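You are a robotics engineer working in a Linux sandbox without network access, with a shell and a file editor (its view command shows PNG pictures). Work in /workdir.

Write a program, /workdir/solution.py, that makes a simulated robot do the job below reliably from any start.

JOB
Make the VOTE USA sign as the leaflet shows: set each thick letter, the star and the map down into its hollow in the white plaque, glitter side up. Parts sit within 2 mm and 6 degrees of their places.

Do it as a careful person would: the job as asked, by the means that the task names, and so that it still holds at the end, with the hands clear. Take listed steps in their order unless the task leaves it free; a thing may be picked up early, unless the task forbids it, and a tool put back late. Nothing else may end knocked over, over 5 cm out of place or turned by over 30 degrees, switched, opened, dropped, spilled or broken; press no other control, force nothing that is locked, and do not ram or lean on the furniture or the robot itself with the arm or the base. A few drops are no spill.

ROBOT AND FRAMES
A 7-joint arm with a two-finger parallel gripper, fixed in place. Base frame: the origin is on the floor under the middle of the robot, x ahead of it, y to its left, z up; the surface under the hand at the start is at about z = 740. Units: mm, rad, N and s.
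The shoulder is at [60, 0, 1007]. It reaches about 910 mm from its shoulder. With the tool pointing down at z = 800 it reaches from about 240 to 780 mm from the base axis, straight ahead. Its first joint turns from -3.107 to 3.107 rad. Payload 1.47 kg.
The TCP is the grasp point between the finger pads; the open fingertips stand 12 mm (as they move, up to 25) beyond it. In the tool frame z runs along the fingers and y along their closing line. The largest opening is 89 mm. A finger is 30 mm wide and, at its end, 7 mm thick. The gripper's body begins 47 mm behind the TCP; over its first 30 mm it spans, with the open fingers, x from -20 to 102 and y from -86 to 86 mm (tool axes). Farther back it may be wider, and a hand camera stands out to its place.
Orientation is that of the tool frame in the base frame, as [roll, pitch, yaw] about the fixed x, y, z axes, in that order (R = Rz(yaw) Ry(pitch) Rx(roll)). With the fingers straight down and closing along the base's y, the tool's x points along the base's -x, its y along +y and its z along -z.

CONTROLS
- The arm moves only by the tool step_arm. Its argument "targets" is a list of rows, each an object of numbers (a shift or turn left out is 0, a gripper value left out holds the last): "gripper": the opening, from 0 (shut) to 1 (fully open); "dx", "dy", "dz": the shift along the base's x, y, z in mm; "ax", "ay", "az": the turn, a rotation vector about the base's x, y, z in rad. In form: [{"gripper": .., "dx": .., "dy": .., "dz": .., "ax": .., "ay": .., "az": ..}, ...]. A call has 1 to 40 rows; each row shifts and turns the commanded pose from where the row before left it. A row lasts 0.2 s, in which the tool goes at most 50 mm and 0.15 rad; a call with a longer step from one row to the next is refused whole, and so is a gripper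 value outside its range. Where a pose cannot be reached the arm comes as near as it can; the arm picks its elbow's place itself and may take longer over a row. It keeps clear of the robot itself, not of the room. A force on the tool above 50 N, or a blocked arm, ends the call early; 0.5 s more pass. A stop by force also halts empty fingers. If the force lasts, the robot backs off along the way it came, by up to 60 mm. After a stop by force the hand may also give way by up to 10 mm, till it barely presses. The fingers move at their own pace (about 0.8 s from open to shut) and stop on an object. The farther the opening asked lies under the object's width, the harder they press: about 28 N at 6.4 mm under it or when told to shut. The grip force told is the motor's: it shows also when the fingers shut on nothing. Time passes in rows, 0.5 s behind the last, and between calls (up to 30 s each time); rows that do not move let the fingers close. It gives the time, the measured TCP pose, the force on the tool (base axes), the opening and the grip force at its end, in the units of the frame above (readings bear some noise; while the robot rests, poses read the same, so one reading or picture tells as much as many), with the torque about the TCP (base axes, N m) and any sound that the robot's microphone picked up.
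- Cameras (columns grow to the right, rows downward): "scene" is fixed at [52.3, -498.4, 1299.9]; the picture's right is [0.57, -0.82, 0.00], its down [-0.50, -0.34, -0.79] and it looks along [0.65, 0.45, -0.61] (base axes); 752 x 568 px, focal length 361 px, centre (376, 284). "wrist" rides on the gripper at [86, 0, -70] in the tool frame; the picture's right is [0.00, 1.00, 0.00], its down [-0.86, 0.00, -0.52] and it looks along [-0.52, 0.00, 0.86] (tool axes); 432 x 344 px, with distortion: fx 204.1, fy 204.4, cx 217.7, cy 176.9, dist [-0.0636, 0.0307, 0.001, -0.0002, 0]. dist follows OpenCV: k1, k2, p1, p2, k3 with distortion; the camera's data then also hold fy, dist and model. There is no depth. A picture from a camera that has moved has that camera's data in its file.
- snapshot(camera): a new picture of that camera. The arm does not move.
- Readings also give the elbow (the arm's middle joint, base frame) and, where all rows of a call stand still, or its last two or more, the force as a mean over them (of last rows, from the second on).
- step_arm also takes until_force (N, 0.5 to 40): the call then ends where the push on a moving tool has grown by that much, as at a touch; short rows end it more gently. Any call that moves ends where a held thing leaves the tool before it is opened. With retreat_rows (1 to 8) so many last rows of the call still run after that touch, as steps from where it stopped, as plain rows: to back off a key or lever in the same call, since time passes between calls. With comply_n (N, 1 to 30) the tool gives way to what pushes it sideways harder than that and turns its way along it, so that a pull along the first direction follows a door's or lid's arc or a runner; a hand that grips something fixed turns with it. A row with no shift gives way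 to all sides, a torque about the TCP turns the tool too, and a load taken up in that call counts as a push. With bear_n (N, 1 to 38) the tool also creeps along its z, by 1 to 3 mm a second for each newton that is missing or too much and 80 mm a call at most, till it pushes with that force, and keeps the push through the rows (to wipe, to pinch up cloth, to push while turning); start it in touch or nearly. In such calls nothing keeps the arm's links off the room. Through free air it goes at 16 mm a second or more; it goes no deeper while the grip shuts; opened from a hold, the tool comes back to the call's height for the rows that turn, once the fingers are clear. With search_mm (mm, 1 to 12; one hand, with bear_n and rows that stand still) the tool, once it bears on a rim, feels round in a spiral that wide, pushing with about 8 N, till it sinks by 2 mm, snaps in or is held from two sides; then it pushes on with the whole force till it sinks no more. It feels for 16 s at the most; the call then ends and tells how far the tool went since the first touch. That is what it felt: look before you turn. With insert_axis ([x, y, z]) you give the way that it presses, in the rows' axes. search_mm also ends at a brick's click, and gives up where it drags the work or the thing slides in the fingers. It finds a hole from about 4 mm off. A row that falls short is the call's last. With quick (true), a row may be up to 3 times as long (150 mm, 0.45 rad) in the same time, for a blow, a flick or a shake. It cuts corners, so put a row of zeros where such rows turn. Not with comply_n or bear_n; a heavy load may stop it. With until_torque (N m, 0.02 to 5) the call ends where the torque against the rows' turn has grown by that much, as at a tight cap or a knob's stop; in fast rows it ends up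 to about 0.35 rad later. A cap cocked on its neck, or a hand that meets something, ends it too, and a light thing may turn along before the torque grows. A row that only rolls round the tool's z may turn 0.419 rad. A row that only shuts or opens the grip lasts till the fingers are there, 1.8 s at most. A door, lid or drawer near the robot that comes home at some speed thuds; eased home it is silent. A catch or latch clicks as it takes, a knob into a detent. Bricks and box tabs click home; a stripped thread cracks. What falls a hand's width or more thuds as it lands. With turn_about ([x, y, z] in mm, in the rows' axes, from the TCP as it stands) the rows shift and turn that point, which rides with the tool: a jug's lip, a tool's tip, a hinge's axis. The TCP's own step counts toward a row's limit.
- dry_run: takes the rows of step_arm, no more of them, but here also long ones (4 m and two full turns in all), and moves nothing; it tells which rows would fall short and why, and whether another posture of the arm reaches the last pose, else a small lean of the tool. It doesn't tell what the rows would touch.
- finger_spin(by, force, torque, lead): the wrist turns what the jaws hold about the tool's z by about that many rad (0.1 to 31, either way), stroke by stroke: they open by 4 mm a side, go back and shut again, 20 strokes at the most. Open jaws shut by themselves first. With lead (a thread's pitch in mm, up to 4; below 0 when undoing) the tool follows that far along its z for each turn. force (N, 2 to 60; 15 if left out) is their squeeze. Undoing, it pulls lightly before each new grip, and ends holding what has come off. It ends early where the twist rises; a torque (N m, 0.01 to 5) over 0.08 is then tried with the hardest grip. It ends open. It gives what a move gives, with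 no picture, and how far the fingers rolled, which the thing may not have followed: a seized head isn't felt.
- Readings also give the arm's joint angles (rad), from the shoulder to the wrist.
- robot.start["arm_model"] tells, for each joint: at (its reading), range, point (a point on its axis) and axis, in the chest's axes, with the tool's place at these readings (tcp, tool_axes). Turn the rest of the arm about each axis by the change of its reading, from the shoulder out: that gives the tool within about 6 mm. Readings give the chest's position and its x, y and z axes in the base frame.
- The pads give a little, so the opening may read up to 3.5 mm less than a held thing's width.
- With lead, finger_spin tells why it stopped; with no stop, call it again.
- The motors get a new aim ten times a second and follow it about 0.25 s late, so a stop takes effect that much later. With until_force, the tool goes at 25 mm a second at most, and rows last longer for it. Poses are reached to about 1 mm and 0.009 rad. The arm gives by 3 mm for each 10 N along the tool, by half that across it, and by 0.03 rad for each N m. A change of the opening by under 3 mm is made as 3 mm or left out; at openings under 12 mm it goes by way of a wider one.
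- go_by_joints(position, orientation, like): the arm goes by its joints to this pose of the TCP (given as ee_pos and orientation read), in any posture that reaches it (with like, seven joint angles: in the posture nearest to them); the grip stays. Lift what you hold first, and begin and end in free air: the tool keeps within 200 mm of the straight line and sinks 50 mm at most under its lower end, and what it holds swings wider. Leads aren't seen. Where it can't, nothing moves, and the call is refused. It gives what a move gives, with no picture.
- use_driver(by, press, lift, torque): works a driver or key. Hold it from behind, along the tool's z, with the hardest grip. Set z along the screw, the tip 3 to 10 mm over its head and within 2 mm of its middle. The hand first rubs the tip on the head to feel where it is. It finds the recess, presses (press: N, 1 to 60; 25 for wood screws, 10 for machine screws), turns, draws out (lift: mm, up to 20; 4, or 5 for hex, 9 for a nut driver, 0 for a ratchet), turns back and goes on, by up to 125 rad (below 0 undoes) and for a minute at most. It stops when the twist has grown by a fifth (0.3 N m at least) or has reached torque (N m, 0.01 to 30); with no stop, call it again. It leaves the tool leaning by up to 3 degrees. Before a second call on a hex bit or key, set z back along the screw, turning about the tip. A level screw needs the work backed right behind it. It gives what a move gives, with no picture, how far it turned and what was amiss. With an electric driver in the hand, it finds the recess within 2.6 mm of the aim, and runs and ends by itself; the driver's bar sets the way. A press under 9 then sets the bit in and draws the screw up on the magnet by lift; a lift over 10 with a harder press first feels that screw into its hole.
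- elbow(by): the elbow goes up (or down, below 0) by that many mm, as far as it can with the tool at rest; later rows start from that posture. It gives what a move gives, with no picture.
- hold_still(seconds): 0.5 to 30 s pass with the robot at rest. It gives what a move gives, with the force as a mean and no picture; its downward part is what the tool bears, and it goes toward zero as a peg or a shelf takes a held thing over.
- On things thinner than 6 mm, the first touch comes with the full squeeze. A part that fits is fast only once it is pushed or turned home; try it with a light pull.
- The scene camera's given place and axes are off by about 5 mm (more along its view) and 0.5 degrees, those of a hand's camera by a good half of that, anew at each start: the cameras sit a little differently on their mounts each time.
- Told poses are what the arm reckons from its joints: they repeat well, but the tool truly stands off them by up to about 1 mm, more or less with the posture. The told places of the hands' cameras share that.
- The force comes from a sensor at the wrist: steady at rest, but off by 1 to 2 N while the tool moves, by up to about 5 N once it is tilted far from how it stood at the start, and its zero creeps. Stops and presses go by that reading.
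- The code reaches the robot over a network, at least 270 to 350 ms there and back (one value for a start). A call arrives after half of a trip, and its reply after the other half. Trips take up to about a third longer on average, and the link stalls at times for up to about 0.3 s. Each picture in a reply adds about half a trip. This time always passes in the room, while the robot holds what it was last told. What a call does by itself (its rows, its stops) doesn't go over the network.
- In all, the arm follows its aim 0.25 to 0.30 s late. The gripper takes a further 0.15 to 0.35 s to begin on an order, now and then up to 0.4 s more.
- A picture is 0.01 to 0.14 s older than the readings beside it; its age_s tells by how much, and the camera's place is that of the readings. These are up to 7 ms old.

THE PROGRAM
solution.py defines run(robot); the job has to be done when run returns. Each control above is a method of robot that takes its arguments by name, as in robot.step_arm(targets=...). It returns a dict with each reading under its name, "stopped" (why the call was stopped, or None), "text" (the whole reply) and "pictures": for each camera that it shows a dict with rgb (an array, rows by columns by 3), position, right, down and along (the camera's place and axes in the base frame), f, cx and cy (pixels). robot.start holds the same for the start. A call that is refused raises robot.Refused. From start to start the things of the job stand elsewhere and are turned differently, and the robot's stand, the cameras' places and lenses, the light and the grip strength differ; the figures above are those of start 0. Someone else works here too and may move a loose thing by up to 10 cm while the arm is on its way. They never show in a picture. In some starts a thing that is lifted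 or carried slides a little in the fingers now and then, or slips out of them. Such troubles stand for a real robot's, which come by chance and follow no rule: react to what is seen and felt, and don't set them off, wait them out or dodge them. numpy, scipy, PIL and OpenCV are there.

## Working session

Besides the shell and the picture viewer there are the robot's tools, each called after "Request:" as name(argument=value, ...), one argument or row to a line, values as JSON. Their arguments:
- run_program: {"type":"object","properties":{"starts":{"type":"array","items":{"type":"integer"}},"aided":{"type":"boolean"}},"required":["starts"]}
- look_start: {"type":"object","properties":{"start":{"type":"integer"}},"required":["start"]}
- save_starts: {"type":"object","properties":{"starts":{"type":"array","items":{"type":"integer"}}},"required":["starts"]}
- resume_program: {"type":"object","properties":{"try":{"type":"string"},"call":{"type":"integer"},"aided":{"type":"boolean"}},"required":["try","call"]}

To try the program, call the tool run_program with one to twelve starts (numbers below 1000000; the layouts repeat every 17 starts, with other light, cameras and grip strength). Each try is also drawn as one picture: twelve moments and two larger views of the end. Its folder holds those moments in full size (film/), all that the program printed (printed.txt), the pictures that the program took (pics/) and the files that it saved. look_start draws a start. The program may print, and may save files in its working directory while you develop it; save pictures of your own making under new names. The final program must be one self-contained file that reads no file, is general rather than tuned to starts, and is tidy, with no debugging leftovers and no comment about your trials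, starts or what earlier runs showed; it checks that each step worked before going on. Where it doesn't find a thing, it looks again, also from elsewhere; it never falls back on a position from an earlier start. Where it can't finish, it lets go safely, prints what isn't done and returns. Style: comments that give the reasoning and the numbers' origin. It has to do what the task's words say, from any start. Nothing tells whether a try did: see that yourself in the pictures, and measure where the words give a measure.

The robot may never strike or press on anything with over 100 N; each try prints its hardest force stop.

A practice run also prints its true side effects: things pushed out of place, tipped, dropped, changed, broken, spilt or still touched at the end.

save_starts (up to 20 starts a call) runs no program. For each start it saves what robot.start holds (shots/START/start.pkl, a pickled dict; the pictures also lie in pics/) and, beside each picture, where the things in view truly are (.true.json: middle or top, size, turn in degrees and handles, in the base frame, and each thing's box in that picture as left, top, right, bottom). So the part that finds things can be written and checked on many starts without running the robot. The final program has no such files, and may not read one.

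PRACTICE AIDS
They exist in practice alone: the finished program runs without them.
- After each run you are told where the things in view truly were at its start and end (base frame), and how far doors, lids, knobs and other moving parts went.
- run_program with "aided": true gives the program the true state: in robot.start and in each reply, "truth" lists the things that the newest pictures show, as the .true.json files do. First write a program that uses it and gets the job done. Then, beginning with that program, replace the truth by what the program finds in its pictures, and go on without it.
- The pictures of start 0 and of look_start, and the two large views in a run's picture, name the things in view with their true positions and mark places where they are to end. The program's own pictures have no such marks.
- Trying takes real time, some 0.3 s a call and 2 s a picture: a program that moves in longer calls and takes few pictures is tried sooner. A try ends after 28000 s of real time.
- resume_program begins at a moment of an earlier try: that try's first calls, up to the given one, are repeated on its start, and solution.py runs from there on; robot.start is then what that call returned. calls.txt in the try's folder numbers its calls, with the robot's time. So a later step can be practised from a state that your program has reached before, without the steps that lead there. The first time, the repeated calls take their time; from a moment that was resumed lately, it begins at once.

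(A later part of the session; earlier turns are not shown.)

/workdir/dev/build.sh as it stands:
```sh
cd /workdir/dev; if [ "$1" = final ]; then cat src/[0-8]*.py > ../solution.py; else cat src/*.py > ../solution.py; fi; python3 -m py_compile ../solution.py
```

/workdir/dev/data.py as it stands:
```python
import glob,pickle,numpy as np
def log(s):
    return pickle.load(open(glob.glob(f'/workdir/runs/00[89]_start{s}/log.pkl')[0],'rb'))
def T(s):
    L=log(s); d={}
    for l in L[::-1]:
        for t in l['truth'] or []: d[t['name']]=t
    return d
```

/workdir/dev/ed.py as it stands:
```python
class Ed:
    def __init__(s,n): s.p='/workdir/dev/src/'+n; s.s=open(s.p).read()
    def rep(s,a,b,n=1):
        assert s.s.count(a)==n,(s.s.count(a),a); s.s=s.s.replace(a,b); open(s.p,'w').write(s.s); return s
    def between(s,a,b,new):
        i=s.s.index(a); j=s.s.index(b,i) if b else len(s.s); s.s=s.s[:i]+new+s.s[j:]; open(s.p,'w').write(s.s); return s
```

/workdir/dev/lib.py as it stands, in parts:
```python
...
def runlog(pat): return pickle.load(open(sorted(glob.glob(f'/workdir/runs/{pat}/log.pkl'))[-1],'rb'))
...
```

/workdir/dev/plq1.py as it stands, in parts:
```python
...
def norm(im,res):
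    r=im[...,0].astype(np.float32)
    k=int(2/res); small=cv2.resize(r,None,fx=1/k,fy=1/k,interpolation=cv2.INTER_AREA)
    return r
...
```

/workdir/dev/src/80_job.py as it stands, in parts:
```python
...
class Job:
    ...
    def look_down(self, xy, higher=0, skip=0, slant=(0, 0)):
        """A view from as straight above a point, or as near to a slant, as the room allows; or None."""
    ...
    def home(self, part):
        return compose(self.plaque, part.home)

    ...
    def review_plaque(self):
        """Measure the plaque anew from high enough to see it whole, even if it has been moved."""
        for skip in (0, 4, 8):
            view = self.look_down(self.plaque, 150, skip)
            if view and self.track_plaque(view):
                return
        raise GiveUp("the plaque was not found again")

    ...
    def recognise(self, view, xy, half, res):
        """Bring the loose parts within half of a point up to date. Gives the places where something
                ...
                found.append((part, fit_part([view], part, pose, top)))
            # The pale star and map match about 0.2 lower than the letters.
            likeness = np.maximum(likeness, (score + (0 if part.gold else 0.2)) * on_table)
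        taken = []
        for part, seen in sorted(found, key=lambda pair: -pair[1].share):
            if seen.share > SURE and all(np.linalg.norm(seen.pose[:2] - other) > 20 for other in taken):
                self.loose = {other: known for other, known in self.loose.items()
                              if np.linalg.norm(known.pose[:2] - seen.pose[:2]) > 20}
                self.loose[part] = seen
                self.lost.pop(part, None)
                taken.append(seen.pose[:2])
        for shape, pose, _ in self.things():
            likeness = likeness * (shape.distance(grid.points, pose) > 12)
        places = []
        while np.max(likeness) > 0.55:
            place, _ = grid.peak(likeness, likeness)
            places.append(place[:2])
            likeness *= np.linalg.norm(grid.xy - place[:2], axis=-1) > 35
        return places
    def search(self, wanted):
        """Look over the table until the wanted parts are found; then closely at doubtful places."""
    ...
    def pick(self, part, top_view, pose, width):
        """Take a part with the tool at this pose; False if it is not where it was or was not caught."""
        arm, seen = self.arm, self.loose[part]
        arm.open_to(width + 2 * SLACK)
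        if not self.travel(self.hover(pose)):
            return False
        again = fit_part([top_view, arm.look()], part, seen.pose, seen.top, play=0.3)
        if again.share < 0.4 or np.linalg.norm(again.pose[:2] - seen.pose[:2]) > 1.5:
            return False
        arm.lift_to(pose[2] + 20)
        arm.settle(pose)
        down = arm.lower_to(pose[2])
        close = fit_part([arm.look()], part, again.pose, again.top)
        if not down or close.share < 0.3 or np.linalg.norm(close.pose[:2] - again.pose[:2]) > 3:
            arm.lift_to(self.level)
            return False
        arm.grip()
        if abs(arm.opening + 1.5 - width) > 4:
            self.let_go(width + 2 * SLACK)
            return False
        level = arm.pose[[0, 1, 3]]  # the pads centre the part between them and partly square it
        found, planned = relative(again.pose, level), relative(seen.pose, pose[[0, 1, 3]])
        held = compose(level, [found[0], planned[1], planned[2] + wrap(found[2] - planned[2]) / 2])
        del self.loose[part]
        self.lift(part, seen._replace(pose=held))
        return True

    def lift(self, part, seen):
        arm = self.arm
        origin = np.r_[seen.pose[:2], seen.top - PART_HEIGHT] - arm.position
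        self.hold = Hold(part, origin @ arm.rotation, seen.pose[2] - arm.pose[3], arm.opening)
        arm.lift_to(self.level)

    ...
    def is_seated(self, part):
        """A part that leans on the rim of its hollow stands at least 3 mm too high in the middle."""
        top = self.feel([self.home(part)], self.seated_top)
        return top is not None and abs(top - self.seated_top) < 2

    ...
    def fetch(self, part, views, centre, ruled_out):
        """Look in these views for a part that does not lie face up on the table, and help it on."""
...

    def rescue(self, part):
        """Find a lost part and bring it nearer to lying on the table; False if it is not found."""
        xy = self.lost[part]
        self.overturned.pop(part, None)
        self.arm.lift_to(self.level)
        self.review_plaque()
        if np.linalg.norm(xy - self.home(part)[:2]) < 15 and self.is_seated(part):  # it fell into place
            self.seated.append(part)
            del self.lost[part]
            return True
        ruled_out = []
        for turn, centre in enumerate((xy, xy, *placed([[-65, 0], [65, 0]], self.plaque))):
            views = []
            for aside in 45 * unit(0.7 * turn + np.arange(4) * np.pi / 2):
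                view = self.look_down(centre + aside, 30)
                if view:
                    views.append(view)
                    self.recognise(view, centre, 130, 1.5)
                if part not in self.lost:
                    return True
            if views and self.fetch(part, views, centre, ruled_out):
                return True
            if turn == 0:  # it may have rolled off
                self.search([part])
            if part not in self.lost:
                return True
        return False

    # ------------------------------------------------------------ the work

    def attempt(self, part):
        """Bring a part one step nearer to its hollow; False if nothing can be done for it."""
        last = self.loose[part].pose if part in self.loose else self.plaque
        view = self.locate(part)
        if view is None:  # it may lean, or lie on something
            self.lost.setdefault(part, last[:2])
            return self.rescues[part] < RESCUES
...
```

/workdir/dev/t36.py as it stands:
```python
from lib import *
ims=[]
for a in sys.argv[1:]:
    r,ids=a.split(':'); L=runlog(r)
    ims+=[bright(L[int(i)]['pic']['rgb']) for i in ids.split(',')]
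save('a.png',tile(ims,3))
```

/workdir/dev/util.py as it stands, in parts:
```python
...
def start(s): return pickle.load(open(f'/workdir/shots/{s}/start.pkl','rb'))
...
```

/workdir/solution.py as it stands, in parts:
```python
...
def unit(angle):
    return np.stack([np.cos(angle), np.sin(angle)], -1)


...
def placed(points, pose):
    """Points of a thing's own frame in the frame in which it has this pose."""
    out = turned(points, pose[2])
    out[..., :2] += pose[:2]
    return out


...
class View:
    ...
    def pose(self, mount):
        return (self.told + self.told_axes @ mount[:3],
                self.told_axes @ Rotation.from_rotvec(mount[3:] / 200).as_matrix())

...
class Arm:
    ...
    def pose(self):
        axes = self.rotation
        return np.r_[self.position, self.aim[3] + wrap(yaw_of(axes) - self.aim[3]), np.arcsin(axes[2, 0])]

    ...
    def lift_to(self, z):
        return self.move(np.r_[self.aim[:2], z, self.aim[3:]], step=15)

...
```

```bash
cd /workdir/dev && cat > /tmp/e.py <<'EOF'
from ed import Ed
e=Ed('80_job.py')
e.rep("""                self.loose[part] = seen
                self.lost.pop(part, None)
""","""                self.loose[part] = seen
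""")
e.rep("""        del self.loose[part]
        self.lift(part, seen._replace(pose=held))
""","""        del self.loose[part]
        self.lost.pop(part, None)
        self.lift(part, seen._replace(pose=held))
""")
e.between("    def rescue(","    # ------------------------------------------------------------ the work",'''    def rescue(self, part):
        """Find a lost part and bring it nearer to lying on the table; False if it is not found."""
        xy, ruled_out = self.lost[part], []
        self.loose.pop(part, None)
        self.overturned.pop(part, None)
        self.arm.lift_to(self.level)
        self.review_plaque()
        if np.linalg.norm(xy - self.home(part)[:2]) < 15 and self.is_seated(part):  # it fell into place
            self.seated.append(part)
            del self.lost[part]
            return True
        for turn, centre in enumerate((xy, xy, *placed([[-65, 0], [65, 0]], self.plaque))):
            views, places = [], []
            asides = 45 * unit(0.7 * turn + np.arange(4) * np.pi / 2)
            for view in filter(None, (self.look_down(centre + aside, 30) for aside in asides)):
                views.append(view)
                self.recognise(view, centre, 130, 1.5)
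                if part in self.loose:
                    # If it lies flat on another part, two views place it 5 mm or more apart.
                    if any(np.linalg.norm(self.loose[part].pose[:2] - place) < 3 for place in places):
                        del self.lost[part]
                        return True
                    places.append(self.loose.pop(part).pose[:2])
            if views and self.fetch(part, views, centre, ruled_out):
                return True
            if turn == 0:  # it may have rolled off
                self.search([part])
            if part in self.loose:
                self.lost[part] = self.loose[part].pose[:2]
                return True
        return False

''')
EOF
PYTHONPATH=. python3 /tmp/e.py; sh build.sh; cat droptest2.py >> ../solution.py; grep -n "self.lost" src/80_job.py; python3 t36.py 030_start1:$(grep '#' ../runs/030_start1/notes.txt | awk '$1>=690 && $1<=765 {printf "%s%s", s, substr($2,2); s=","}')
```

```text
26:        self.lost = {}  # part: near where it slipped out or leans
44:        return self.room.z + HOVER + (22 if self.lost else 0)
65:                + [thing for part, thing in self.overturned.items() if part is not but and part in self.lost])
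425:        self.lost.pop(part, None)
514:            self.lost[part] = self.home(part)[:2]
566:        self.lost[self.hold.part], self.disturbed = arm.position[:2], True
611:        del self.lost[part]
633:        self.lost[part] = (arm.position + arm.rotation @ self.hold.origin)[:2]
636:            self.push_over(self.lost[part], back * arm.rotation[:2, 1], height)
675:        xy, ruled_out = self.lost[part], []
682:            del self.lost[part]
693:                        del self.lost[part]
701:                self.lost[part] = self.loose[part].pose[:2]
712:            self.lost.setdefault(part, last[:2])
729:            fallen = next((other for other in self.lost if self.rescues[other] < RESCUES), None)
```

View /workdir/dev/a.png

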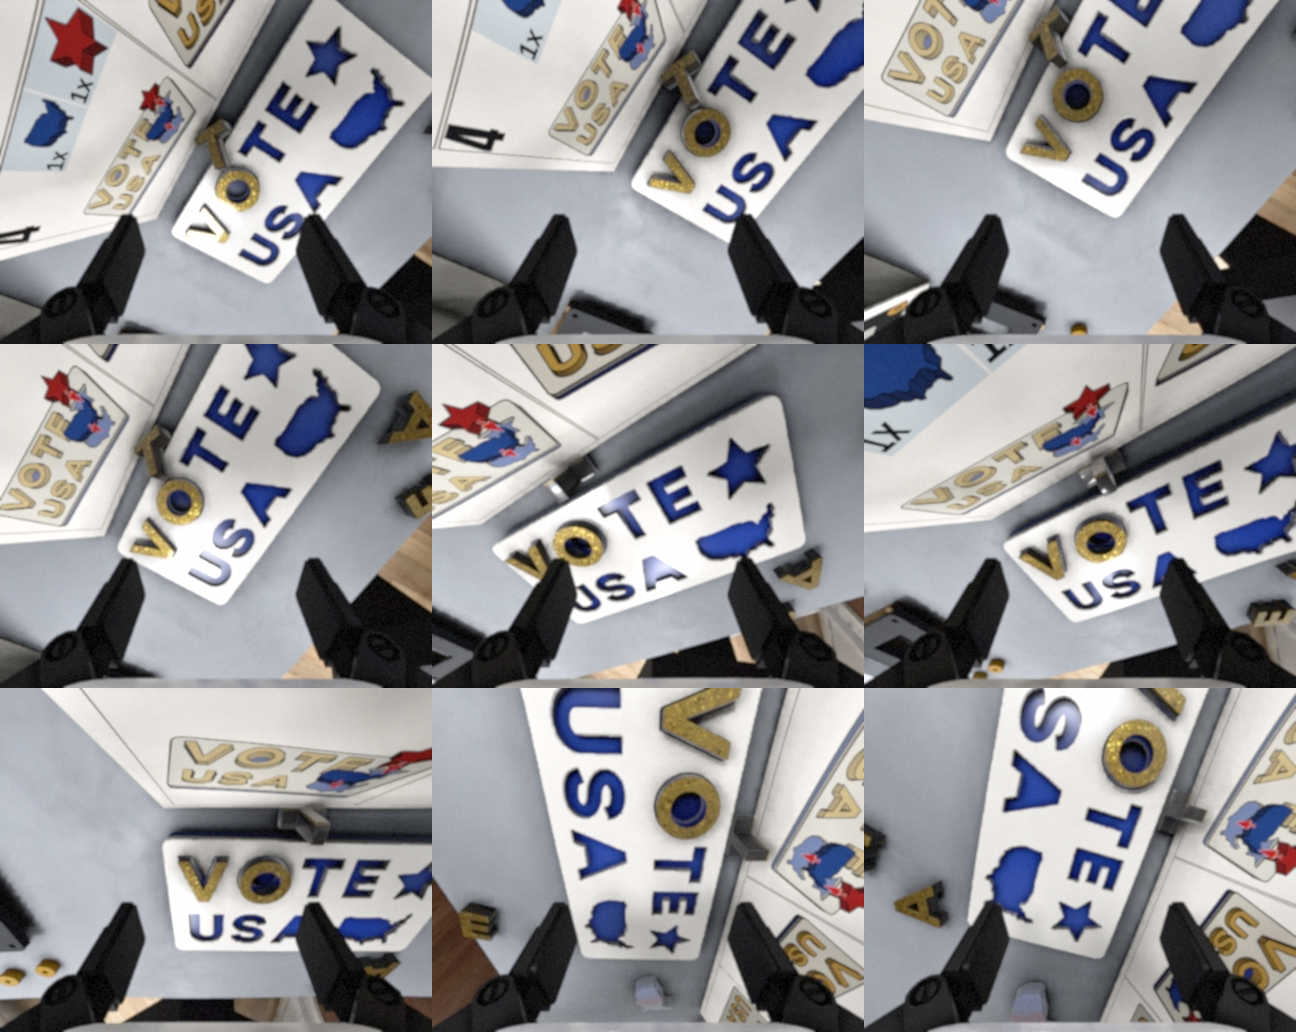

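Request:
run_program(
  starts=[10,5,13],
  aided=true,
)

```text
start 10: the program ran to its end; ended at 2668 s after 1309 calls; force stops 0; side effects: none; picture: runs/031_start10/film.png
truly, at the start (base frame, mm): sign plaque middle [368.0, 403.0, 749.0], turned -45.0 degrees; thick v letter middle [627.0, 88.0, 748.0], turned 129.0 degrees; thick o letter middle [370.0, 199.0, 748.0], turned -16.0 degrees; thick t letter middle [512.0, 228.0, 748.0], turned 122.0 degrees; thick e letter middle [539.0, 2.0, 748.0], turned -13.0 degrees; thick u letter middle [603.0, 202.0, 748.0], turned -151.0 degrees; thick s letter middle [482.0, 164.0, 748.0], turned 17.0 degrees; thick a letter middle [764.0, 311.0, 748.0], turned -38.0 degrees; thick red star middle [684.0, 169.0, 748.0], turned 30.0 degrees; thick glitter map inlay middle [560.0, 119.0, 748.0], turned -120.0 degrees
truly, at the end (base frame, mm): sign plaque middle [368.0, 403.0, 749.0], turned -45.0 degrees; thick v letter middle [322.0, 495.0, 760.0], turned -45.0 degrees; thick o letter middle [357.0, 459.0, 760.0], turned -139.0 degrees; thick t letter middle [392.0, 425.0, 760.0], turned -45.0 degrees; thick e letter middle [422.0, 395.0, 760.0], turned -45.0 degrees; thick u letter middle [278.0, 448.0, 760.0], turned -45.0 degrees; thick s letter middle [308.0, 418.0, 760.0], turned 135.0 degrees; thick a letter middle [515.0, 382.0, 754.0], turned -19.0 degrees; thick red star middle [458.0, 359.0, 760.0], turned -45.0 degrees; thick glitter map inlay middle [399.0, 327.0, 760.0], turned -45.0 degrees; sign leaflet middle [566.0, 488.0, 873.0], turned -45.0 degrees; clamp frame middle [117.0, 668.0, 757.0], turned -43.0 degrees; frame rest middle [117.0, 668.0, 746.0],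 turned -45.0 degrees
Not in the plaque: A

start 5: the program ran to its end; ended at 252 s after 166 calls; force stops 0; side effects: none; picture: runs/031_start5/film.png
truly, at the start (base frame, mm): sign plaque middle [178.0, 378.0, 749.0], turned -53.0 degrees; thick v letter middle [553.0, 123.0, 748.0], turned -68.0 degrees; thick o letter middle [470.0, 169.0, 748.0], turned -128.0 degrees; thick t letter middle [659.0, 260.0, 748.0], turned -70.0 degrees; thick e letter middle [680.0, 343.0, 748.0], turned -150.0 degrees; thick u letter middle [386.0, 326.0, 748.0], turned 37.0 degrees; thick s letter middle [641.0, 176.0, 748.0], turned -139.0 degrees; thick a letter middle [431.0, 284.0, 748.0], turned -132.0 degrees; thick red star middle [443.0, 81.0, 748.0], turned -117.0 degrees; thick glitter map inlay middle [386.0, 199.0, 748.0], turned -40.0 degrees
truly, at the end (base frame, mm): sign plaque middle [178.0, 378.0, 749.0], turned -53.0 degrees; thick v letter middle [553.0, 123.0, 748.0], turned -68.0 degrees; thick o letter middle [470.0, 169.0, 748.0], turned -128.0 degrees; thick t letter middle [659.0, 260.0, 748.0], turned -70.0 degrees; thick e letter middle [680.0, 343.0, 748.0], turned -150.0 degrees; thick u letter middle [386.0, 326.0, 748.0], turned 37.0 degrees; thick s letter middle [641.0, 176.0, 748.0], turned -139.0 degrees; thick a letter middle [431.0, 284.0, 748.0], turned -132.0 degrees; thick red star middle [443.0, 81.0, 748.0], turned -117.0 degrees; thick glitter map inlay middle [386.0, 199.0, 748.0], turned -40.0 degrees; sign leaflet middle [447.0, 509.0, 873.0], turned -44.0 degrees; thumb nut middle [-1.0, 552.0, 746.0], turned -45.0 degrees; clamp frame middle [46.0, 668.0, 757.0], turned -43.0 degrees
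Stopped: the camera could not be calibrated
Not in the plaque: V, O, T, E, U, S, A, star, map

start 13: the program ran to its end; ended at 2475 s after 1326 calls; force stops 0; side effects: none; picture: runs/031_start13/film.png
truly, at the start (base frame, mm): sign plaque middle [457.0, 338.0, 749.0], turned -44.0 degrees; thick v letter middle [614.0, 59.0, 748.0], turned -89.0 degrees; thick o letter middle [487.0, 144.0, 748.0], turned 173.0 degrees; thick t letter middle [558.0, 198.0, 748.0], turned 50.0 degrees; thick e letter middle [697.0, 71.0, 748.0], turned -28.0 degrees; thick u letter middle [558.0, 108.0, 748.0], turned -41.0 degrees; thick s letter middle [337.0, 250.0, 748.0], turned -176.0 degrees; thick red star middle [780.0, 123.0, 748.0], turned -17.0 degrees; thick glitter map inlay middle [648.0, 172.0, 748.0], turned 4.0 degrees
truly, at the end (base frame, mm): sign plaque middle [457.0, 338.0, 749.0], turned -44.0 degrees; thick v letter middle [409.0, 430.0, 760.0], turned -45.0 degrees; thick o letter middle [446.0, 394.0, 760.0], turned -106.0 degrees; thick t letter middle [481.0, 360.0, 760.0], turned -44.0 degrees; thick e letter middle [510.0, 331.0, 760.0], turned -45.0 degrees; thick u letter middle [366.0, 383.0, 760.0], turned -44.0 degrees; thick s letter middle [397.0, 353.0, 760.0], turned 135.0 degrees; thick a letter middle [432.0, 318.0, 760.0], turned -45.0 degrees; thick red star middle [629.0, 154.0, 757.0], turned 174.0 degrees; thick glitter map inlay middle [651.0, 179.0, 748.0], turned 3.0 degrees; thumb nut middle [141.0, 482.0, 746.0], turned -45.0 degrees; clamp frame middle [188.0, 597.0, 757.0], turned -43.0 degrees; frame rest middle [188.0, 597.0, 746.0], turned -45.0 degrees; thumb nut middle [86.0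, 508.0, 746.0], turned -45.0 degrees; sign leaflet middle [631.0, 429.0, 873.0], turned -45.0 degrees; mold box base middle [57.0, 728.0, 781.0], turned -45.0 degrees
Traceback (most recent call last):
  File "solution.py", line 2097, in run
    try: _run(robot)
         ~~~~^^^^^^^
  File "solution.py", line 2015, in run
    job.work()
    ~~~~~~~~^^
  File "solution.py", line 1994, in work
    self.place(part)
    ~~~~~~~~~~^^^^^^
  File "solution.py", line 1970, in place
    if not self.rescue(fallen):
           ~~~~~~~~~~~^^^^^^^^
  File "solution.py", line 2063, in g
    r=f(self,*a,**k)
  File "solution.py", line 1936, in rescue
    self.search([part])
    ~~~~~~~~~~~^^^^^^^^
  File "solution.py", line 1483, in search
    view = self.look_down(spot, 100)
  File "solution.py", line 1294, in look_down
    return self.arm.look()
           ~~~~~~~~~~~~~^^
  File "solution.py", line 2035, in look
    if self.reading['time']>3000 or len(LOG)>320: raise RuntimeError('too long')
                                                  ^^^^^^^^^^^^^^^^^^^^^^^^^^^^^^
RuntimeError: too long
```

```bash
cd /workdir && cut -c1-200 runs/031_start5/notes.txt | head -70; cat dev/src/40_room.py dev/src/30_plaque.py
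```

```text
    0 #0 spot_plaque/learn_place/work [ 377.5   -50.6  1091.1    -3.14    0.  ]
   15 #1 circle_plaque/learn_place/work [ 170.9   354.1  1043.     -1.13   -0.  ]
   21 #2 circle_plaque/learn_place/work [ 171.5   353.5  1043.     -0.13   -0.  ]
   28 #3 circle_plaque/learn_place/work [ 170.3   354.   1043.1     0.81    0.  ]
   35 #4 circle_plaque/learn_place/work [ 171.    353.8  1043.1     1.72   -0.  ]
   42 #5 circle_plaque/learn_place/work [ 171.2   353.7  1043.      2.67    0.  ]
   43 STOP go/circle_plaque/learn_place [ 0.09 -0.09  0.   -0.5   0.  ] [-0.2, 0.0, -0.1] 88.8 stopped in row 1: the arm was blocked (arm near the robot's body); the commanded pose is now the measured
   44 #6 circle_plaque/learn_place/work [ 171.2   353.7  1043.      2.67    0.  ]
   50 #7 measure_room/learn_place/work [ 204.8   404.9  1042.9     2.01    0.  ]
   54 #8 measure_room/learn_place/work [ 204.6  405.1 1043.1    2.7    0. ]
   60 #9 measure_room/learn_place/work [ 412.2  196.9 1043.1    2.     0. ]
   64 #10 measure_room/learn_place/work [ 411.8   198.2  1043.2     2.71   -0.  ]
   72 STOP go/travel/feel [ 158.77 -127.06  151.1     0.     -0.  ] [0.0, -0.4, -0.1] 0.0  reach
   73    travel False
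   76 STOP go/travel/feel [ 84.28 -57.31  98.3    0.    -0.  ] [0.4, -0.3, 0.4] 0.0  reach
   77    travel False
   79 STOP go/travel/feel [ 142.85 -135.52   97.7     0.     -0.  ] [0.5, -0.5, 0.1] 0.0  reach
   80    travel False
   80    feel None
   85 STOP go/circle_plaque/learn_place [ 28.17 -12.64  -0.5   -0.25  -0.  ] [0.1, -0.2, 0.0] 0.0  reach
   86 #11 circle_plaque/learn_place/work [ 252.1   311.5  1042.5     2.94   -0.01]
   90 #12 circle_plaque/learn_place/work [ 169.5   349.4  1042.9     2.67    0.01]
   96 #13 circle_plaque/learn_place/work [ 169.4   349.5  1043.      1.72   -0.  ]
  103 #14 circle_plaque/learn_place/work [ 169.4   349.5  1043.      0.82    0.  ]
  110 #15 circle_plaque/learn_place/work [ 169.1   349.5  1042.9    -0.13    0.  ]
  116 #16 circle_plaque/learn_place/work [ 169.1   349.6  1042.9    -1.13    0.  ]
  134 #17 measure_room/learn_place/work [ 205.2  403.8 1043.7    2.    -0. ]
  138 #18 measure_room/learn_place/work [ 204.3  404.7 1043.2    2.7    0. ]
  143 #19 measure_room/learn_place/work [ 410.8  196.6 1043.1    2.     0. ]
  147 #20 measure_room/learn_place/work [ 410.8  196.9 1043.     2.7   -0. ]
  155 STOP go/travel/feel [ 123.53 -106.8   105.      0.     -0.  ] [0.1, -0.3, 0.2] 0.0  reach
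  156    travel False
  158 STOP go/travel/feel [ 61.88 -26.57 104.1    0.    -0.  ] [0.8, -0.2, 0.2] 0.0  reach
  159    travel False
  161 STOP go/travel/feel [ 91.65 -65.33 103.     0.    -0.  ] [0.4, 0.0, 0.1] 0.0  reach
  162    travel False
  162    feel None
  167 STOP go/circle_plaque/learn_place [16.07 -4.38 -0.9  -0.18 -0.  ] [0.2, -0.2, 0.3] 0.0  reach
  168 #21 circle_plaque/learn_place/work [ 229.9  334.7 1042.1    3.    -0. ]
  172 #22 circle_plaque/learn_place/work [ 169.5   349.5  1042.8     2.68    0.  ]
  178 #23 circle_plaque/learn_place/work [ 169.7   349.7  1042.8     1.72   -0.  ]
  185 #24 circle_plaque/learn_place/work [ 168.7   349.2  1042.8     0.81    0.  ]
  192 #25 circle_plaque/learn_place/work [ 169.6   349.6  1042.4    -0.14   -0.  ]
  198 #26 circle_plaque/learn_place/work [ 169.6   349.7  1042.2    -1.13   -0.  ]
  216 #27 measure_room/learn_place/work [ 205.3  404.9 1042.4    2.    -0. ]
  220 #28 measure_room/learn_place/work [ 205.3   404.5  1042.8     2.71    0.  ]
  226 #29 measure_room/learn_place/work [ 411.7  197.2 1042.     2.    -0. ]
  229 #30 measure_room/learn_place/work [ 411.3  198.2 1042.     2.7    0. ]
  236 STOP go/travel/feel [ 153.55 -122.61  145.5     0.     -0.  ] [0.2, -0.2, 0.0] 0.0  reach
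  238    travel False
  240 STOP go/travel/feel [ 127.95 -113.76  101.4     0.     -0.  ] [0.5, -0.2, 0.2] 0.0  reach
  242    travel False
  244 STOP go/travel/feel [ 67.15 -33.16 100.6    0.    -0.  ] [0.3, -0.2, 0.6] 0.0  reach
  245    travel False
  245    feel None
  252 #31 look_down/withdraw/run [235.4  344.4  960.2    2.62   0.25]
  252 END  758.0 cpu 21.16

# ---------------------------------------------------------------- the room
# Things are told in the table's frame: its origin is the front right corner, u runs to the right
# along the front edge and v to the back.

SHOULDER = np.array([60.0, 0.0, 1007.0])
TABLE_DEPTH = 500.0
WALL_GAP = 20.0  # between the table's end and the side wall
OWN_LENGTH = 750.0  # farther from the end lie the small things of the next job ...
NEXT_JOB = (870.0, 150.0)  # ... and from here on its tall ones, with a bound for their height
LEAFLET_SIZE = (420.0, 297.0)  # an A3 sheet ...
LEAFLET_LEAN = np.radians(27)  # ... on a stand that leans back


def line_votes(views, centre, plaque, z):
    """Points of the table's plane, away from the plaque, that lie on edges, with their Grid.lines."""
    grid = Grid(centre, 750, 3, z)
    votes = grid.lines(views, 0.08)
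    keep = (abs(votes) > 0.3) & (abs(local(grid.xy, plaque)) > PLAQUE_RIM.max(0) + 25).any(-1)
    return grid.xy[keep], votes[keep]


def best_line(xy, votes, angle, low, high):
    """The longest table edge with this normal between two offsets: its offset and its length.

    The normal points onto the table, which is bare, so other edges just beyond count against it.
    """
    agree = abs(wrap(np.angle(votes) - 2 * angle)) < 0.3
    bins = np.arange(low, max(high, low + 1) + 21)
    length, busy = (ndimage.gaussian_filter1d(np.histogram(chosen @ unit(angle), bins)[0] * 9.0, 2.5)
                    for chosen in (xy[agree], xy))  # each point stands for 9 mm2
    length = length[:-20] - 0.5 * busy[20:]
    return bins[np.argmax(length)] + 0.5, length.max()


def find_front(views, plaque, z):
    """The table's front edge, the longest line between the robot and the plaque, as a frame whose
    origin is abreast of the plaque; None if there is no such line."""
    xy, votes = line_votes(views, plaque, plaque, z)

    def line(yaw):
        back = unit(yaw + np.pi / 2)
        return best_line(xy, votes, yaw + np.pi / 2, max(SHOULDER[:2] @ back, plaque[:2] @ back - 450),
                         plaque[:2] @ back - 20)

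    yaw = np.arctan2(*(plaque[:2] - SHOULDER[:2])[::-1]) - np.pi / 2
    for spread, step in ((75, 0.5), (0.6, 0.1)):
        yaw = max(yaw + np.radians(np.arange(-spread, spread, step)), key=lambda a: line(a)[1])
    offset, length = line(yaw)
    return np.r_[turned([plaque[:2] @ unit(yaw), offset], yaw), yaw] if length > 250 else None


def find_end(views, front, plaque, z):
    """The table's frame, from the longest crosswise line right of the plaque; or None."""
    xy, votes = line_votes(views, placed([300, 200], front), plaque, z)
    depth = local(xy, front)[:, 1]
    on_table = (depth > 0) & (depth < 300)
    left = front[2] + np.pi
    origin, nearest = front[:2] @ unit(left), np.min(placed(PLAQUE_RIM, plaque) @ unit(left))
    offset, length = best_line(xy[on_table], votes[on_table], left, origin - 900, nearest - 25)
    return compose(front, [origin - offset, 0, 0]) if length > 80 else None


def leaning(points):
    """Points of the leaflet's face in the frame of the middle of its bottom edge."""
    up = points[..., 1]
    return np.stack([points[..., 0], up * np.sin(LEAFLET_LEAN), up * np.cos(LEAFLET_LEAN)], -1)


def find_leaflet(views, table, z):
    """The pose of the leaflet's bottom edge, from where its white face is outlined; or None."""
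    width, height = LEAFLET_SIZE
    face = np.array([[-width / 2, 0], [width / 2, 0], [width / 2, height], [-width / 2, height]])
    points, normals = trace(face, 25)
    lower = points[:, 1] < height / 2  # higher up it stands against the pale wall
    points, normals = points[lower], normals[lower]
    probes = leaning(np.stack([points - 5 * normals, points + 5 * normals])) + [0, 0, z]
    spots = placed(corners(np.arange(-750, -200, 5), np.arange(150, 420, 5), [0]), table)
    best, best_score = None, 0.25
    for yaw in table[2] + np.radians(np.arange(-6, 6.1, 2)):
        inside, outside = turned(probes, yaw)[:, None] + spots[:, None]
        total, count = 0, 20
        for view in views:
            image, a, b = view.whiteness(), view.project(inside), view.project(outside)
            seen = view.sees(a) & view.sees(b)
            total = total + np.sum(np.tanh((sample(image, a) - sample(image, b)) / 0.3) * seen, 1)
            count = count + seen.sum(1)
        score = total / count
        if score.max() > best_score:
            best, best_score = np.r_[spots[np.argmax(score), :2], yaw], score.max()
    if best is None:
        return None
    shots = [(view, view.light(), points, normals) for view in views]
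    return fit_outline(shots, lambda view, p, x: view.project(placed(leaning(p), x) + [0, 0, z]),
                       best, [5, 5, 0.03], (4, 2), WHITE_STEP)[0]


# ---------------------------------------------------------------- the plaque

WHITE_STEP = 0.1  # the least step that counts as an edge of something white


def spot_plaque(view, centre, half, top):
    """The plaque's rough pose within half of centre, and how well it matches."""
    grid = Grid(centre, half + PLAQUE.radius, 2.5, top)
    rises, _ = grid.rises(view, view.whiteness(), 3 * WHITE_STEP)
    return grid.peak(*grid.match(rises, PLAQUE, np.radians(np.arange(0, 360, 3))))


def plaque_edge(empty):
    """The rim and the hollows of these parts."""
    return Shape(PLAQUE_RIM, [part.hollow for part in empty]).edge(2.5)


def fit_plaque(views, pose, top, empty=PARTS, reaches=(6, 3, 2, 2)):
    """The plaque's exact pose and height, and the counts of fit_outline."""
    shots = [(view, view.light(), *plaque_edge(empty)) for view in views]
    x, counts = fit_outline(shots, draw_level, np.r_[pose, top], [50, 50, 1, 1], reaches, WHITE_STEP)
    return x[:3], x[3], counts.sum(0)


def calibrate(views, pose, top, mount, reaches):
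    """Fit the plaque and the wrist camera's mount together.

    Views at different yaws tell the camera's offset from the tool's axis, tilted ones its height.
    Gives the plaque's pose and height, the mount, and each view's share of matching edge.
    """
    shots = [(view, view.light(), *plaque_edge(PARTS)) for view in views]
    freedom = [100, 100, 1, 0.01] + [2] * 3 + [0.3] * 3
    x, counts = fit_outline(shots, draw_level, np.r_[pose, top, mount], freedom, reaches, WHITE_STEP)
    return x[:3], x[3], x[4:], counts[:, 1] / np.maximum(counts[:, 0], 1)
```

```bash
cd /workdir/dev && cat > t42.py <<'EOF'
from lib import *
for run in sys.argv[1:]:
    L=runlog(run); print(run)
    for i,l in enumerate(L[:13]): print(i,l['tag'][:14],np.array(l['r']['ee_pos']),np.array(l['r']['joint angles']),np.array(l['r']['elbow']))
EOF
python3 t42.py 031_start5 023_start107 024_start124; grep -A12 "arm_model" ../start0/*.json 2>/dev/null | head -5; python3 - <<'EOF'
import pickle,glob
s=pickle.load(open(sorted(glob.glob('/workdir/shots/*/start.pkl'))[0],'rb'))
print([ (j['range']) for j in s['arm_model']['joints']] if 'joints' in s['arm_model'] else s['arm_model'])
EOF
```

```text
031_start5
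0 spot_plaque/le [ 377.5  -50.6 1091.1] [-1.5  -0.95  0.77  2.12  0.62  1.77  2.29] [  81.  219. 1207.]
1 circle_plaque/ [ 170.9  354.1 1043. ] [-1.09 -1.81  0.51  2.01  1.29  2.62  1.16] [-54.1 274.  981. ]
2 circle_plaque/ [ 171.5  353.5 1043. ] [-1.08 -1.8   0.52  2.    1.28  2.61  0.16] [-55.9 273.  983. ]
3 circle_plaque/ [ 170.3  354.  1043.1] [-1.07 -1.8   0.53  2.    1.28  2.6  -0.78] [-59.  272.  984.3]
4 circle_plaque/ [ 171.   353.8 1043.1] [-1.06 -1.8   0.53  2.    1.27  2.59 -1.68] [-60.8 271.1 985.1]
5 circle_plaque/ [ 171.2  353.7 1043. ] [-1.06 -1.8   0.54  2.    1.27  2.59 -2.63] [-61.  271.  986.2]
6 circle_plaque/ [ 171.2  353.7 1043. ] [-1.06 -1.8   0.54  2.    1.27  2.59 -2.63] [-61.  271.  986.2]
7 measure_room/l [ 204.8  404.9 1042.9] [-1.1  -1.71  0.63  1.85  1.43  2.51 -1.81] [ -45.  278. 1007.]
8 measure_room/l [ 204.6  405.1 1043.1] [-1.08 -1.7   0.65  1.85  1.42  2.48 -2.51] [ -51.1  276.  1010.1]
9 measure_room/l [ 412.2  196.9 1043.1] [-0.96 -0.78  1.06  2.04  0.66  1.56 -2.08] [  -9.1  180.  1234. ]
10 measure_room/l [ 411.8  198.2 1043.2] [-0.97 -0.79  1.06  2.04  0.67  1.56 -2.79] [ -10.   183.  1230.9]
11 circle_plaque/ [ 252.1  311.5 1042.5] [-1.07 -1.65  0.7   2.05  1.16  2.35 -3.06] [ -51.   276.  1024.1]
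12 circle_plaque/ [ 169.5  349.4 1042.9] [-1.07 -1.81  0.52  2.02  1.27  2.62 -2.66] [-57.9 271.9 983. ]
023_start107
0 spot_plaque/le [255.2 372.4 989.5] [ 1.08 -0.18  0.01  2.17  0.    1.15 -2.05] [  60.1    0.1 1305. ]
1 circle_plaque/ [ 170.6  346.4 1042.8] [ 1.19 -0.39  0.06  2.21  0.02  1.32 -2.42] [  33.   -58.1 1298. ]
2 circle_plaque/ [ 170.8  346.4 1042.9] [ 1.02 -0.4   0.2   2.21  0.08  1.33 -1.48] [  15.9  -52.  1297.1]
3 circle_plaque/ [ 170.5  346.1 1043.3] [ 0.85 -0.42  0.34  2.2   0.14  1.34 -0.58] [  -2.  -44. 1295.]
4 circle_plaque/ [ 170.9  346.6 1043.1] [ 1.03 -0.4   0.19  2.21  0.07  1.33  0.38] [  18.1  -52.  1297. ]
5 circle_plaque/ [ 170.9  346.6 1043.5] [ 0.85 -0.42  0.34  2.2   0.13  1.34  1.27] [  -1.9  -44.  1295. ]
6 circle_plaque/ [ 170.4  346.5 1042.9] [ 1.   -0.41  0.22  2.21  0.09  1.33  2.32] [  12.8  -51.1 1296.1]
7 measure_room/l [ 203.6  405.2 1042.3] [ 1.31 -0.17 -0.07  2.   -0.01  1.31 -0.77] [  64.    2. 1305.]
8 measure_room/l [ 203.9  405.1 1042.4] [ 1.43 -0.17 -0.18  2.   -0.03  1.31 -1.46] [  69.8    0.  1305. ]
9 measure_room/l [ 409.7  199.1 1042. ] [ 1.09 -0.3  -0.5   2.09 -0.15  1.32 -1.36] [  63.   -49.8 1300.1]
10 measure_room/l [ 408.7  199.2 1042.7] [ 1.18 -0.32 -0.57  2.09 -0.17  1.32 -2.03] [  67.1  -57.2 1298.9]
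11 refine_camera/ [140.6 424.2 850.2] [ 1.42  0.05 -0.04  2.35  0.01  0.75  1.49] [  72.   67. 1297.]
12 refine_camera/ [213.2 327.9 849.7] [ 1.39 -0.17 -0.26  2.6  -0.06  0.71  1.54] [  73.    -2.9 1304.1]
024_start124
0 spot_plaque/le [ 311.4  372.6 1013.3] [ 0.97 -0.09  0.    2.01  0.    1.22 -2.16] [  74.    21.1 1304. ]
1 circle_plaque/ [ 166.   348.6 1042.6] [ 1.12 -0.39  0.13  2.21  0.05  1.33 -2.44] [  26.1  -55.  1298.2]
2 circle_plaque/ [ 166.1  349.1 1042.4] [ 0.95 -0.4   0.27  2.2   0.11  1.33 -1.5 ] [   9.   -47.2 1296.1]
3 circle_plaque/ [ 166.8  348.5 1043.2] [ 0.78 -0.43  0.4   2.2   0.17  1.34 -0.61] [  -9.9  -41.1 1292.9]
4 circle_plaque/ [ 166.3  348.7 1042.9] [ 0.96 -0.41  0.26  2.2   0.11  1.33  0.35] [   9.   -47.8 1296.2]
5 circle_plaque/ [ 166.2  349.  1042.6] [ 0.77 -0.43  0.41  2.2   0.18  1.34  1.24] [ -11.1  -40.2 1293. ]
6 circle_plaque/ [ 166.1  349.  1042.7] [ 0.95 -0.41  0.27  2.21  0.11  1.33  2.3 ] [   8.   -48.1 1296. ]
7 measure_room/l [ 205.7  404.9 1042.3] [ 1.28 -0.16 -0.05  2.   -0.01  1.31 -0.77] [  63.8    2.8 1305. ]
8 measure_room/l [ 205.4  404.8 1042.4] [ 1.31 -0.17 -0.08  2.   -0.02  1.3  -1.47] [  65.     2.1 1305.1]
9 measure_room/l [ 410.8  198.9 1042.1] [ 0.99 -0.29 -0.42  2.09 -0.12  1.31 -1.39] [  57.9  -41.9 1302. ]
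10 measure_room/l [ 410.6  199.3 1042.4] [ 1.11 -0.3  -0.52  2.09 -0.15  1.32 -2.05] [  64.  -51. 1300.]
11 refine_camera/ [142.9 426.5 849.5] [ 1.4   0.06 -0.02  2.34  0.01  0.74  1.49] [  73.1   68.2 1296. ]
12 refine_camera/ [215.9 330.4 850.1] [ 1.36 -0.16 -0.24  2.59 -0.05  0.71  1.53] [  73.    -0.1 1304. ]
{'at': [0.84701, 0.00454, 0.03421, 1.86227, -0.00052, 1.27374, -2.26107], 'range': [[-3.05433, 3.05433], [-2.02458, 2.05949], [-3.05433, 3.05433], [-0.05236, 3.15905], [-3.05433, 3.05433], [-1.65806, 3.10669], [-3.05433, 3.05433]], 'point': [[60.0, 0.0, 0.0], [60.0, 0.0, 0.0], [60.9, 1.0, 293.0], [94.3, 41.5, 292.8], [317.1, 311.7, 266.9], [317.1, 311.7, 266.9], [365.5, 370.4, 170.0]], 'axis': [[0.0, 0.0, 1.0], [-0.7493, 0.6623, 0.0], [0.0031, 0.0035, 1.0], [-0.7715, 0.6362, 0.0002], [0.6085, 0.7379, -0.2918], [-0.7716, 0.6361, -0.0003], [0.0008, 0.0006, -1.0]], 'slides': [False, False, False, False, False, False, False], 'tcp': [365.7, 370.5, 20.2], 'tool_axes': [[-1.0, -0.0008, -0.0008], [-0.0008, 1.0, 0.0006], [0.0008, 0.0006, -1.0]]}
```

```bash
cd /workdir/dev && cat > t43.py <<'EOF'
import pickle,glob,numpy as np,re
np.set_printoptions(suppress=True,precision=2,linewidth=170)
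R={}
for f in glob.glob('/workdir/shots/*/start.pkl'):
    s=pickle.load(open(f,'rb')); R[int(f.split('/')[3])]=(s['ee_pos'],s['orientation'],s['joint angles'],s['elbow'])
for f in sorted(glob.glob('/workdir/runs/02[1-7]*/log.pkl')):
    n=int(re.search(r'start(\d+)',f).group(1))
    if n in R: continue
    s=pickle.load(open(f,'rb'))[0]['r']; R[n]=(s['ee_pos'],s['orientation'],s['joint angles'],s['elbow'])
for n in sorted(R):
    p,o,j,e=map(np.array,R[n]); b=np.arctan2(p[1],p[0]-60); side=(e[:2]-[60,0])@[-np.sin(b),np.cos(b)]
    if abs(side)>25 or n<4: print(n,n%17,p,o,j,e,round(side))
print(len(R))
EOF
python3 t43.py; ls ../runs/008_start5; head -5 ../runs/008_start5/calls.txt; python3 t42.py 008_start5 2>&1 | head -8
```

```text
0 0 [ 365.7  370.4 1027.2] [-3.14  0.    3.14] [ 0.85  0.01  0.04  1.86  0.    1.27 -2.26] [  93.9   41.  1299.9] 0
1 1 [ 224.6  350.4 1074.2] [-3.14  0.    3.14] [ 1.11 -0.31  0.02  2.05  0.01  1.4  -2.02] [  41.1  -34.8 1302. ] 2
2 2 [ 323.6  334.6 1047.8] [-3.14  0.   -3.14] [ 0.88 -0.18  0.02  2.    0.    1.32 -2.24] [  57.9    0.1 1305. ] 2
3 3 [ 413.2    4.4 1060.8] [-3.14  0.    3.14] [ 1.33 -0.86 -0.87  2.14 -0.62  1.63 -2.51] [  52.1 -202.9 1224. ] -203
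4 4 [ 388.5  -49.7 1008.4] [-3.14  0.    3.14] [-1.21 -0.79  0.8   2.35  0.54  1.42  2.47] [  31.1  183.1 1240.1] 177
5 5 [ 377.5  -50.6 1091.1] [-3.14  0.    3.14] [-1.5  -0.95  0.77  2.12  0.62  1.77  2.29] [  81.  219. 1207.] 220
6 6 [ 468.1  100.1 1029.9] [ 3.14  0.   -3.14] [ 1.63 -0.59 -1.11  2.04 -0.53  1.41 -2.45] [ 114.9 -140.  1264.1] -149
9 9 [ 414.4  166.9 1026. ] [-3.14  0.    3.14] [ 1.27 -0.4  -0.7   2.16 -0.27  1.3  -2.46] [  69.   -84.  1292.1] -80
10 10 [ 455.7   82.9 1079. ] [3.14 0.   3.14] [ 1.61 -0.66 -1.01  1.95 -0.55  1.58 -2.44] [ 109.9 -156.  1256.1] -163
11 11 [ 462.4  -19.7 1018.3] [-3.14  0.   -3.14] [ 1.45  1.06 -2.07  2.08  0.88  1.7   2.33] [ 136.   235.  1173.1] 238
12 12 [ 436.  -155.8 1054.3] [-3.14  0.    3.14] [-0.76 -0.26  0.32  2.05  0.08  1.34  2.67] [  51.9   31.1 1303.1] 26
13 13 [ 377.6 -105.1 1083.8] [-3.14  0.   -3.14] [-1.6  -0.88  0.79  2.12  0.58  1.7   2.2 ] [ 104.1  199.9 1222.9] 204
15 15 [ 375.5  110.3 1047.8] [-3.14 -0.    3.14] [ 1.16 -0.64 -0.62  2.26 -0.35  1.44 -2.45] [  31.7 -141.1 1268.3] -124
16 16 [ 408.5   63.4 1044.2] [ 3.14  0.   -3.14] [ 1.45 -0.83 -0.88  2.19 -0.6   1.56 -2.37] [  76.8 -196.8 1229.9] -197
52 1 [ 376.1  109.4 1043.1] [-3.14  0.    3.14] [ 1.16 -0.64 -0.62  2.27 -0.36  1.43 -2.45] [  31.  -141.1 1266.9] -124
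53 2 [458.6 -63.  981.5] [3.14 0.   3.14] [-1.69 -0.92  1.15  2.17  0.81  1.49  2.31] [ 134.   212.1 1202.1] 221
56 5 [ 349.9  130.1 1010.7] [-3.14  0.    3.14] [ 0.98 -0.62 -0.44  2.41 -0.26  1.31 -2.46] [   5.1 -121.9 1273. ] -89
58 7 [ 444.1 -150.5 1070.2] [-3.14  0.    3.14] [-0.84 -0.25  0.41  1.98  0.1   1.39  2.68] [  58.    32.9 1302.8] 30
61 10 [ 453.7   -0.8 1017.6] [-3.14  0.    3.14] [ 1.43 -0.81 -1.06  2.14 -0.68  1.5  -2.54] [  77.1 -197.9 1229. ] -198
62 11 [ 369.5  130.7 1027.9] [ 3.14  0.   -3.14] [ 1.2  -0.63 -0.62  2.31 -0.35  1.38 -2.4 ] [  38.1 -138.9 1268.8] -119
64 13 [ 452.2  -99.6 1010.5] [ 3.14  0.   -3.14] [-1.74 -0.83  1.11  2.11  0.72  1.5   2.27] [ 139.8  189.  1223.1] 203
66 15 [474.8 116.4 993.1] [ 3.14  0.   -3.14] [ 1.7  -0.55 -1.21  2.09 -0.53  1.3  -2.44] [ 126.8 -129.1 1267. ] -142
67 16 [367.6 135.  999.4] [-3.14  0.   -3.14] [ 1.09 -0.58 -0.56  2.39 -0.31  1.27 -2.44] [  28.1 -121.1 1277. ] -98
102 0 [ 460.3  -50.7 1073.3] [ 3.14  0.   -3.14] [-1.65 -0.8   1.03  1.95  0.66  1.65  2.42] [ 119.9  187.2 1230.9] 193
104 2 [ 450.2 -107.2 1071.4] [-3.14  0.    3.14] [-1.75 -0.75  1.03  1.96  0.63  1.62  2.31] [ 136.9  168.9 1239.9] 183
105 3 [ 462.7   16.4 1014. ] [ 3.14  0.   -3.14] [ 1.51  1.09 -2.07  2.08  0.91  1.72  2.4 ] [ 120.   245.  1164.9] 242
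106 4 [ 450.6  162.  1020.5] [ 3.14  0.   -3.14] [ 1.71 -0.5  -1.1   2.06 -0.45  1.35 -2.37] [ 123.1 -112.  1276. ] -128
108 6 [ 461.6   36.1 1019. ] [-3.14  0.   -3.14] [ 1.55 -0.79 -1.09  2.1  -0.69  1.5  -2.46] [ 103.  -193.1 1229.8] -196
111 9 [ 447.4 -120.1 1011.4] [3.14 0.   3.14] [-1.79 -0.81  1.11  2.11  0.71  1.5   2.23] [ 147.9  181.9 1225. ] 200
112 10 [ 378.4  100.9 1077.3] [-3.14  0.    3.14] [ 1.18 -0.64 -0.62  2.17 -0.35  1.52 -2.46] [  33.9 -143.  1267. ] -128
116 14 [453.4 -32.  990.6] [ 3.14  0.   -3.14] [ 1.31 -0.77 -1.09  2.2  -0.68  1.41 -2.64] [  58.  -192.1 1234. ] -192
118 16 [ 343.7  151.2 1070.2] [-3.14  0.   -3.14] [ 1.03 -0.59 -0.39  2.23 -0.22  1.47 -2.42] [  14.1 -117.  1276.9] -82
120 1 [ 444.8  127.4 1026.9] [ 3.14  0.   -3.14] [ 1.63 -0.6  -1.04  2.1  -0.52  1.41 -2.37] [ 112.9 -141.  1263.9] -150
121 2 [ 458.3  -67.4 1046.7] [-3.14  0.    3.14] [-1.68 -0.82  1.06  2.02  0.69  1.59  2.37] [ 125.9  190.  1225.9] 198
122 3 [ 364.2  -55.2 1017.3] [3.14 0.   3.14] [-1.06 -0.78  0.65  2.4   0.45  1.43  2.51] [   1.8  170.1 1244.2] 157
53
calls.txt
film
film.png
log.pkl
pics
printed.txt
solution.py
1 3.8 s step_arm
2 5.0 s elbow
3 6.3 s step_arm
4 6.6 s snapshot
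5 9.6 s step_arm
008_start5
Traceback (most recent call last):
  File "/workdir/dev/t42.py", line 4, in <module>
    for i,l in enumerate(L[:13]): print(i,l['tag'][:14],np.array(l['r']['ee_pos']),np.array(l['r']['joint angles']),np.array(l['r']['elbow']))
                                                                 ~^^^^^
KeyError: 'r'
```

Request:
save_starts(
  starts=[1000,1001,1002,1003,1004,1005,1006,1007,1008,1009,1010,1011,1012,1013,1014,1015,1016,1017,1018,1019],
)

```text
shots/1000: start.pkl, pics/000_scene.true.json, pics/000_wrist.true.json
shots/1001: start.pkl, pics/000_scene.true.json, pics/000_wrist.true.json
shots/1002: start.pkl, pics/000_scene.true.json, pics/000_wrist.true.json
shots/1003: start.pkl, pics/000_scene.true.json, pics/000_wrist.true.json
shots/1004: start.pkl, pics/000_scene.true.json, pics/000_wrist.true.json
shots/1005: start.pkl, pics/000_scene.true.json, pics/000_wrist.true.json
shots/1006: start.pkl, pics/000_scene.true.json, pics/000_wrist.true.json
shots/1007: start.pkl, pics/000_scene.true.json, pics/000_wrist.true.json
shots/1008: start.pkl, pics/000_scene.true.json, pics/000_wrist.true.json
shots/1009: start.pkl, pics/000_scene.true.json, pics/000_wrist.true.json
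shots/1010: start.pkl, pics/000_scene.true.json, pics/000_wrist.true.json
shots/1011: start.pkl, pics/000_scene.true.json, pics/000_wrist.true.json
shots/1012: start.pkl, pics/000_scene.true.json, pics/000_wrist.true.json
shots/1013: start.pkl, pics/000_scene.true.json, pics/000_wrist.true.json
shots/1014: start.pkl, pics/000_scene.true.json, pics/000_wrist.true.json
shots/1015: start.pkl, pics/000_scene.true.json, pics/000_wrist.true.json
shots/1016: start.pkl, pics/000_scene.true.json, pics/000_wrist.true.json
shots/1017: start.pkl, pics/000_scene.true.json, pics/000_wrist.true.json
shots/1018: start.pkl, pics/000_scene.true.json, pics/000_wrist.true.json
shots/1019: start.pkl, pics/000_scene.true.json, pics/000_wrist.true.json
```

Request:
save_starts(
  starts=[1020,1021,1022,1023,1024,1025,1026,1027,1028,1029,1030,1031,1032,1033,1034,1035,1036,1037,1038,1039],
)

```text
shots/1020: start.pkl, pics/000_scene.true.json, pics/000_wrist.true.json
shots/1021: start.pkl, pics/000_scene.true.json, pics/000_wrist.true.json
shots/1022: start.pkl, pics/000_scene.true.json, pics/000_wrist.true.json
shots/1023: start.pkl, pics/000_scene.true.json, pics/000_wrist.true.json
shots/1024: start.pkl, pics/000_scene.true.json, pics/000_wrist.true.json
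shots/1025: start.pkl, pics/000_scene.true.json, pics/000_wrist.true.json
shots/1026: start.pkl, pics/000_scene.true.json, pics/000_wrist.true.json
shots/1027: start.pkl, pics/000_scene.true.json, pics/000_wrist.true.json
shots/1028: start.pkl, pics/000_scene.true.json, pics/000_wrist.true.json
shots/1029: start.pkl, pics/000_scene.true.json, pics/000_wrist.true.json
shots/1030: start.pkl, pics/000_scene.true.json, pics/000_wrist.true.json
shots/1031: start.pkl, pics/000_scene.true.json, pics/000_wrist.true.json
shots/1032: start.pkl, pics/000_scene.true.json, pics/000_wrist.true.json
shots/1033: start.pkl, pics/000_scene.true.json, pics/000_wrist.true.json
shots/1034: start.pkl, pics/000_scene.true.json, pics/000_wrist.true.json
shots/1035: start.pkl, pics/000_scene.true.json, pics/000_wrist.true.json
shots/1036: start.pkl, pics/000_scene.true.json, pics/000_wrist.true.json
shots/1037: start.pkl, pics/000_scene.true.json, pics/000_wrist.true.json
shots/1038: start.pkl, pics/000_scene.true.json, pics/000_wrist.true.json
shots/1039: start.pkl, pics/000_scene.true.json, pics/000_wrist.true.json
```

Request:
save_starts(
  starts=[1040,1041,1042,1043,1044,1045,1046,1047,1048,1049,1050,1051,1052,1053,1054,1055,1056,1057,1058,1059],
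)

```text
shots/1040: start.pkl, pics/000_scene.true.json, pics/000_wrist.true.json
shots/1041: start.pkl, pics/000_scene.true.json, pics/000_wrist.true.json
shots/1042: start.pkl, pics/000_scene.true.json, pics/000_wrist.true.json
shots/1043: start.pkl, pics/000_scene.true.json, pics/000_wrist.true.json
shots/1044: start.pkl, pics/000_scene.true.json, pics/000_wrist.true.json
shots/1045: start.pkl, pics/000_scene.true.json, pics/000_wrist.true.json
shots/1046: start.pkl, pics/000_scene.true.json, pics/000_wrist.true.json
shots/1047: start.pkl, pics/000_scene.true.json, pics/000_wrist.true.json
shots/1048: start.pkl, pics/000_scene.true.json, pics/000_wrist.true.json
shots/1049: start.pkl, pics/000_scene.true.json, pics/000_wrist.true.json
shots/1050: start.pkl, pics/000_scene.true.json, pics/000_wrist.true.json
shots/1051: start.pkl, pics/000_scene.true.json, pics/000_wrist.true.json
shots/1052: start.pkl, pics/000_scene.true.json, pics/000_wrist.true.json
shots/1053: start.pkl, pics/000_scene.true.json, pics/000_wrist.true.json
shots/1054: start.pkl, pics/000_scene.true.json, pics/000_wrist.true.json
shots/1055: start.pkl, pics/000_scene.true.json, pics/000_wrist.true.json
shots/1056: start.pkl, pics/000_scene.true.json, pics/000_wrist.true.json
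shots/1057: start.pkl, pics/000_scene.true.json, pics/000_wrist.true.json
shots/1058: start.pkl, pics/000_scene.true.json, pics/000_wrist.true.json
shots/1059: start.pkl, pics/000_scene.true.json, pics/000_wrist.true.json
```

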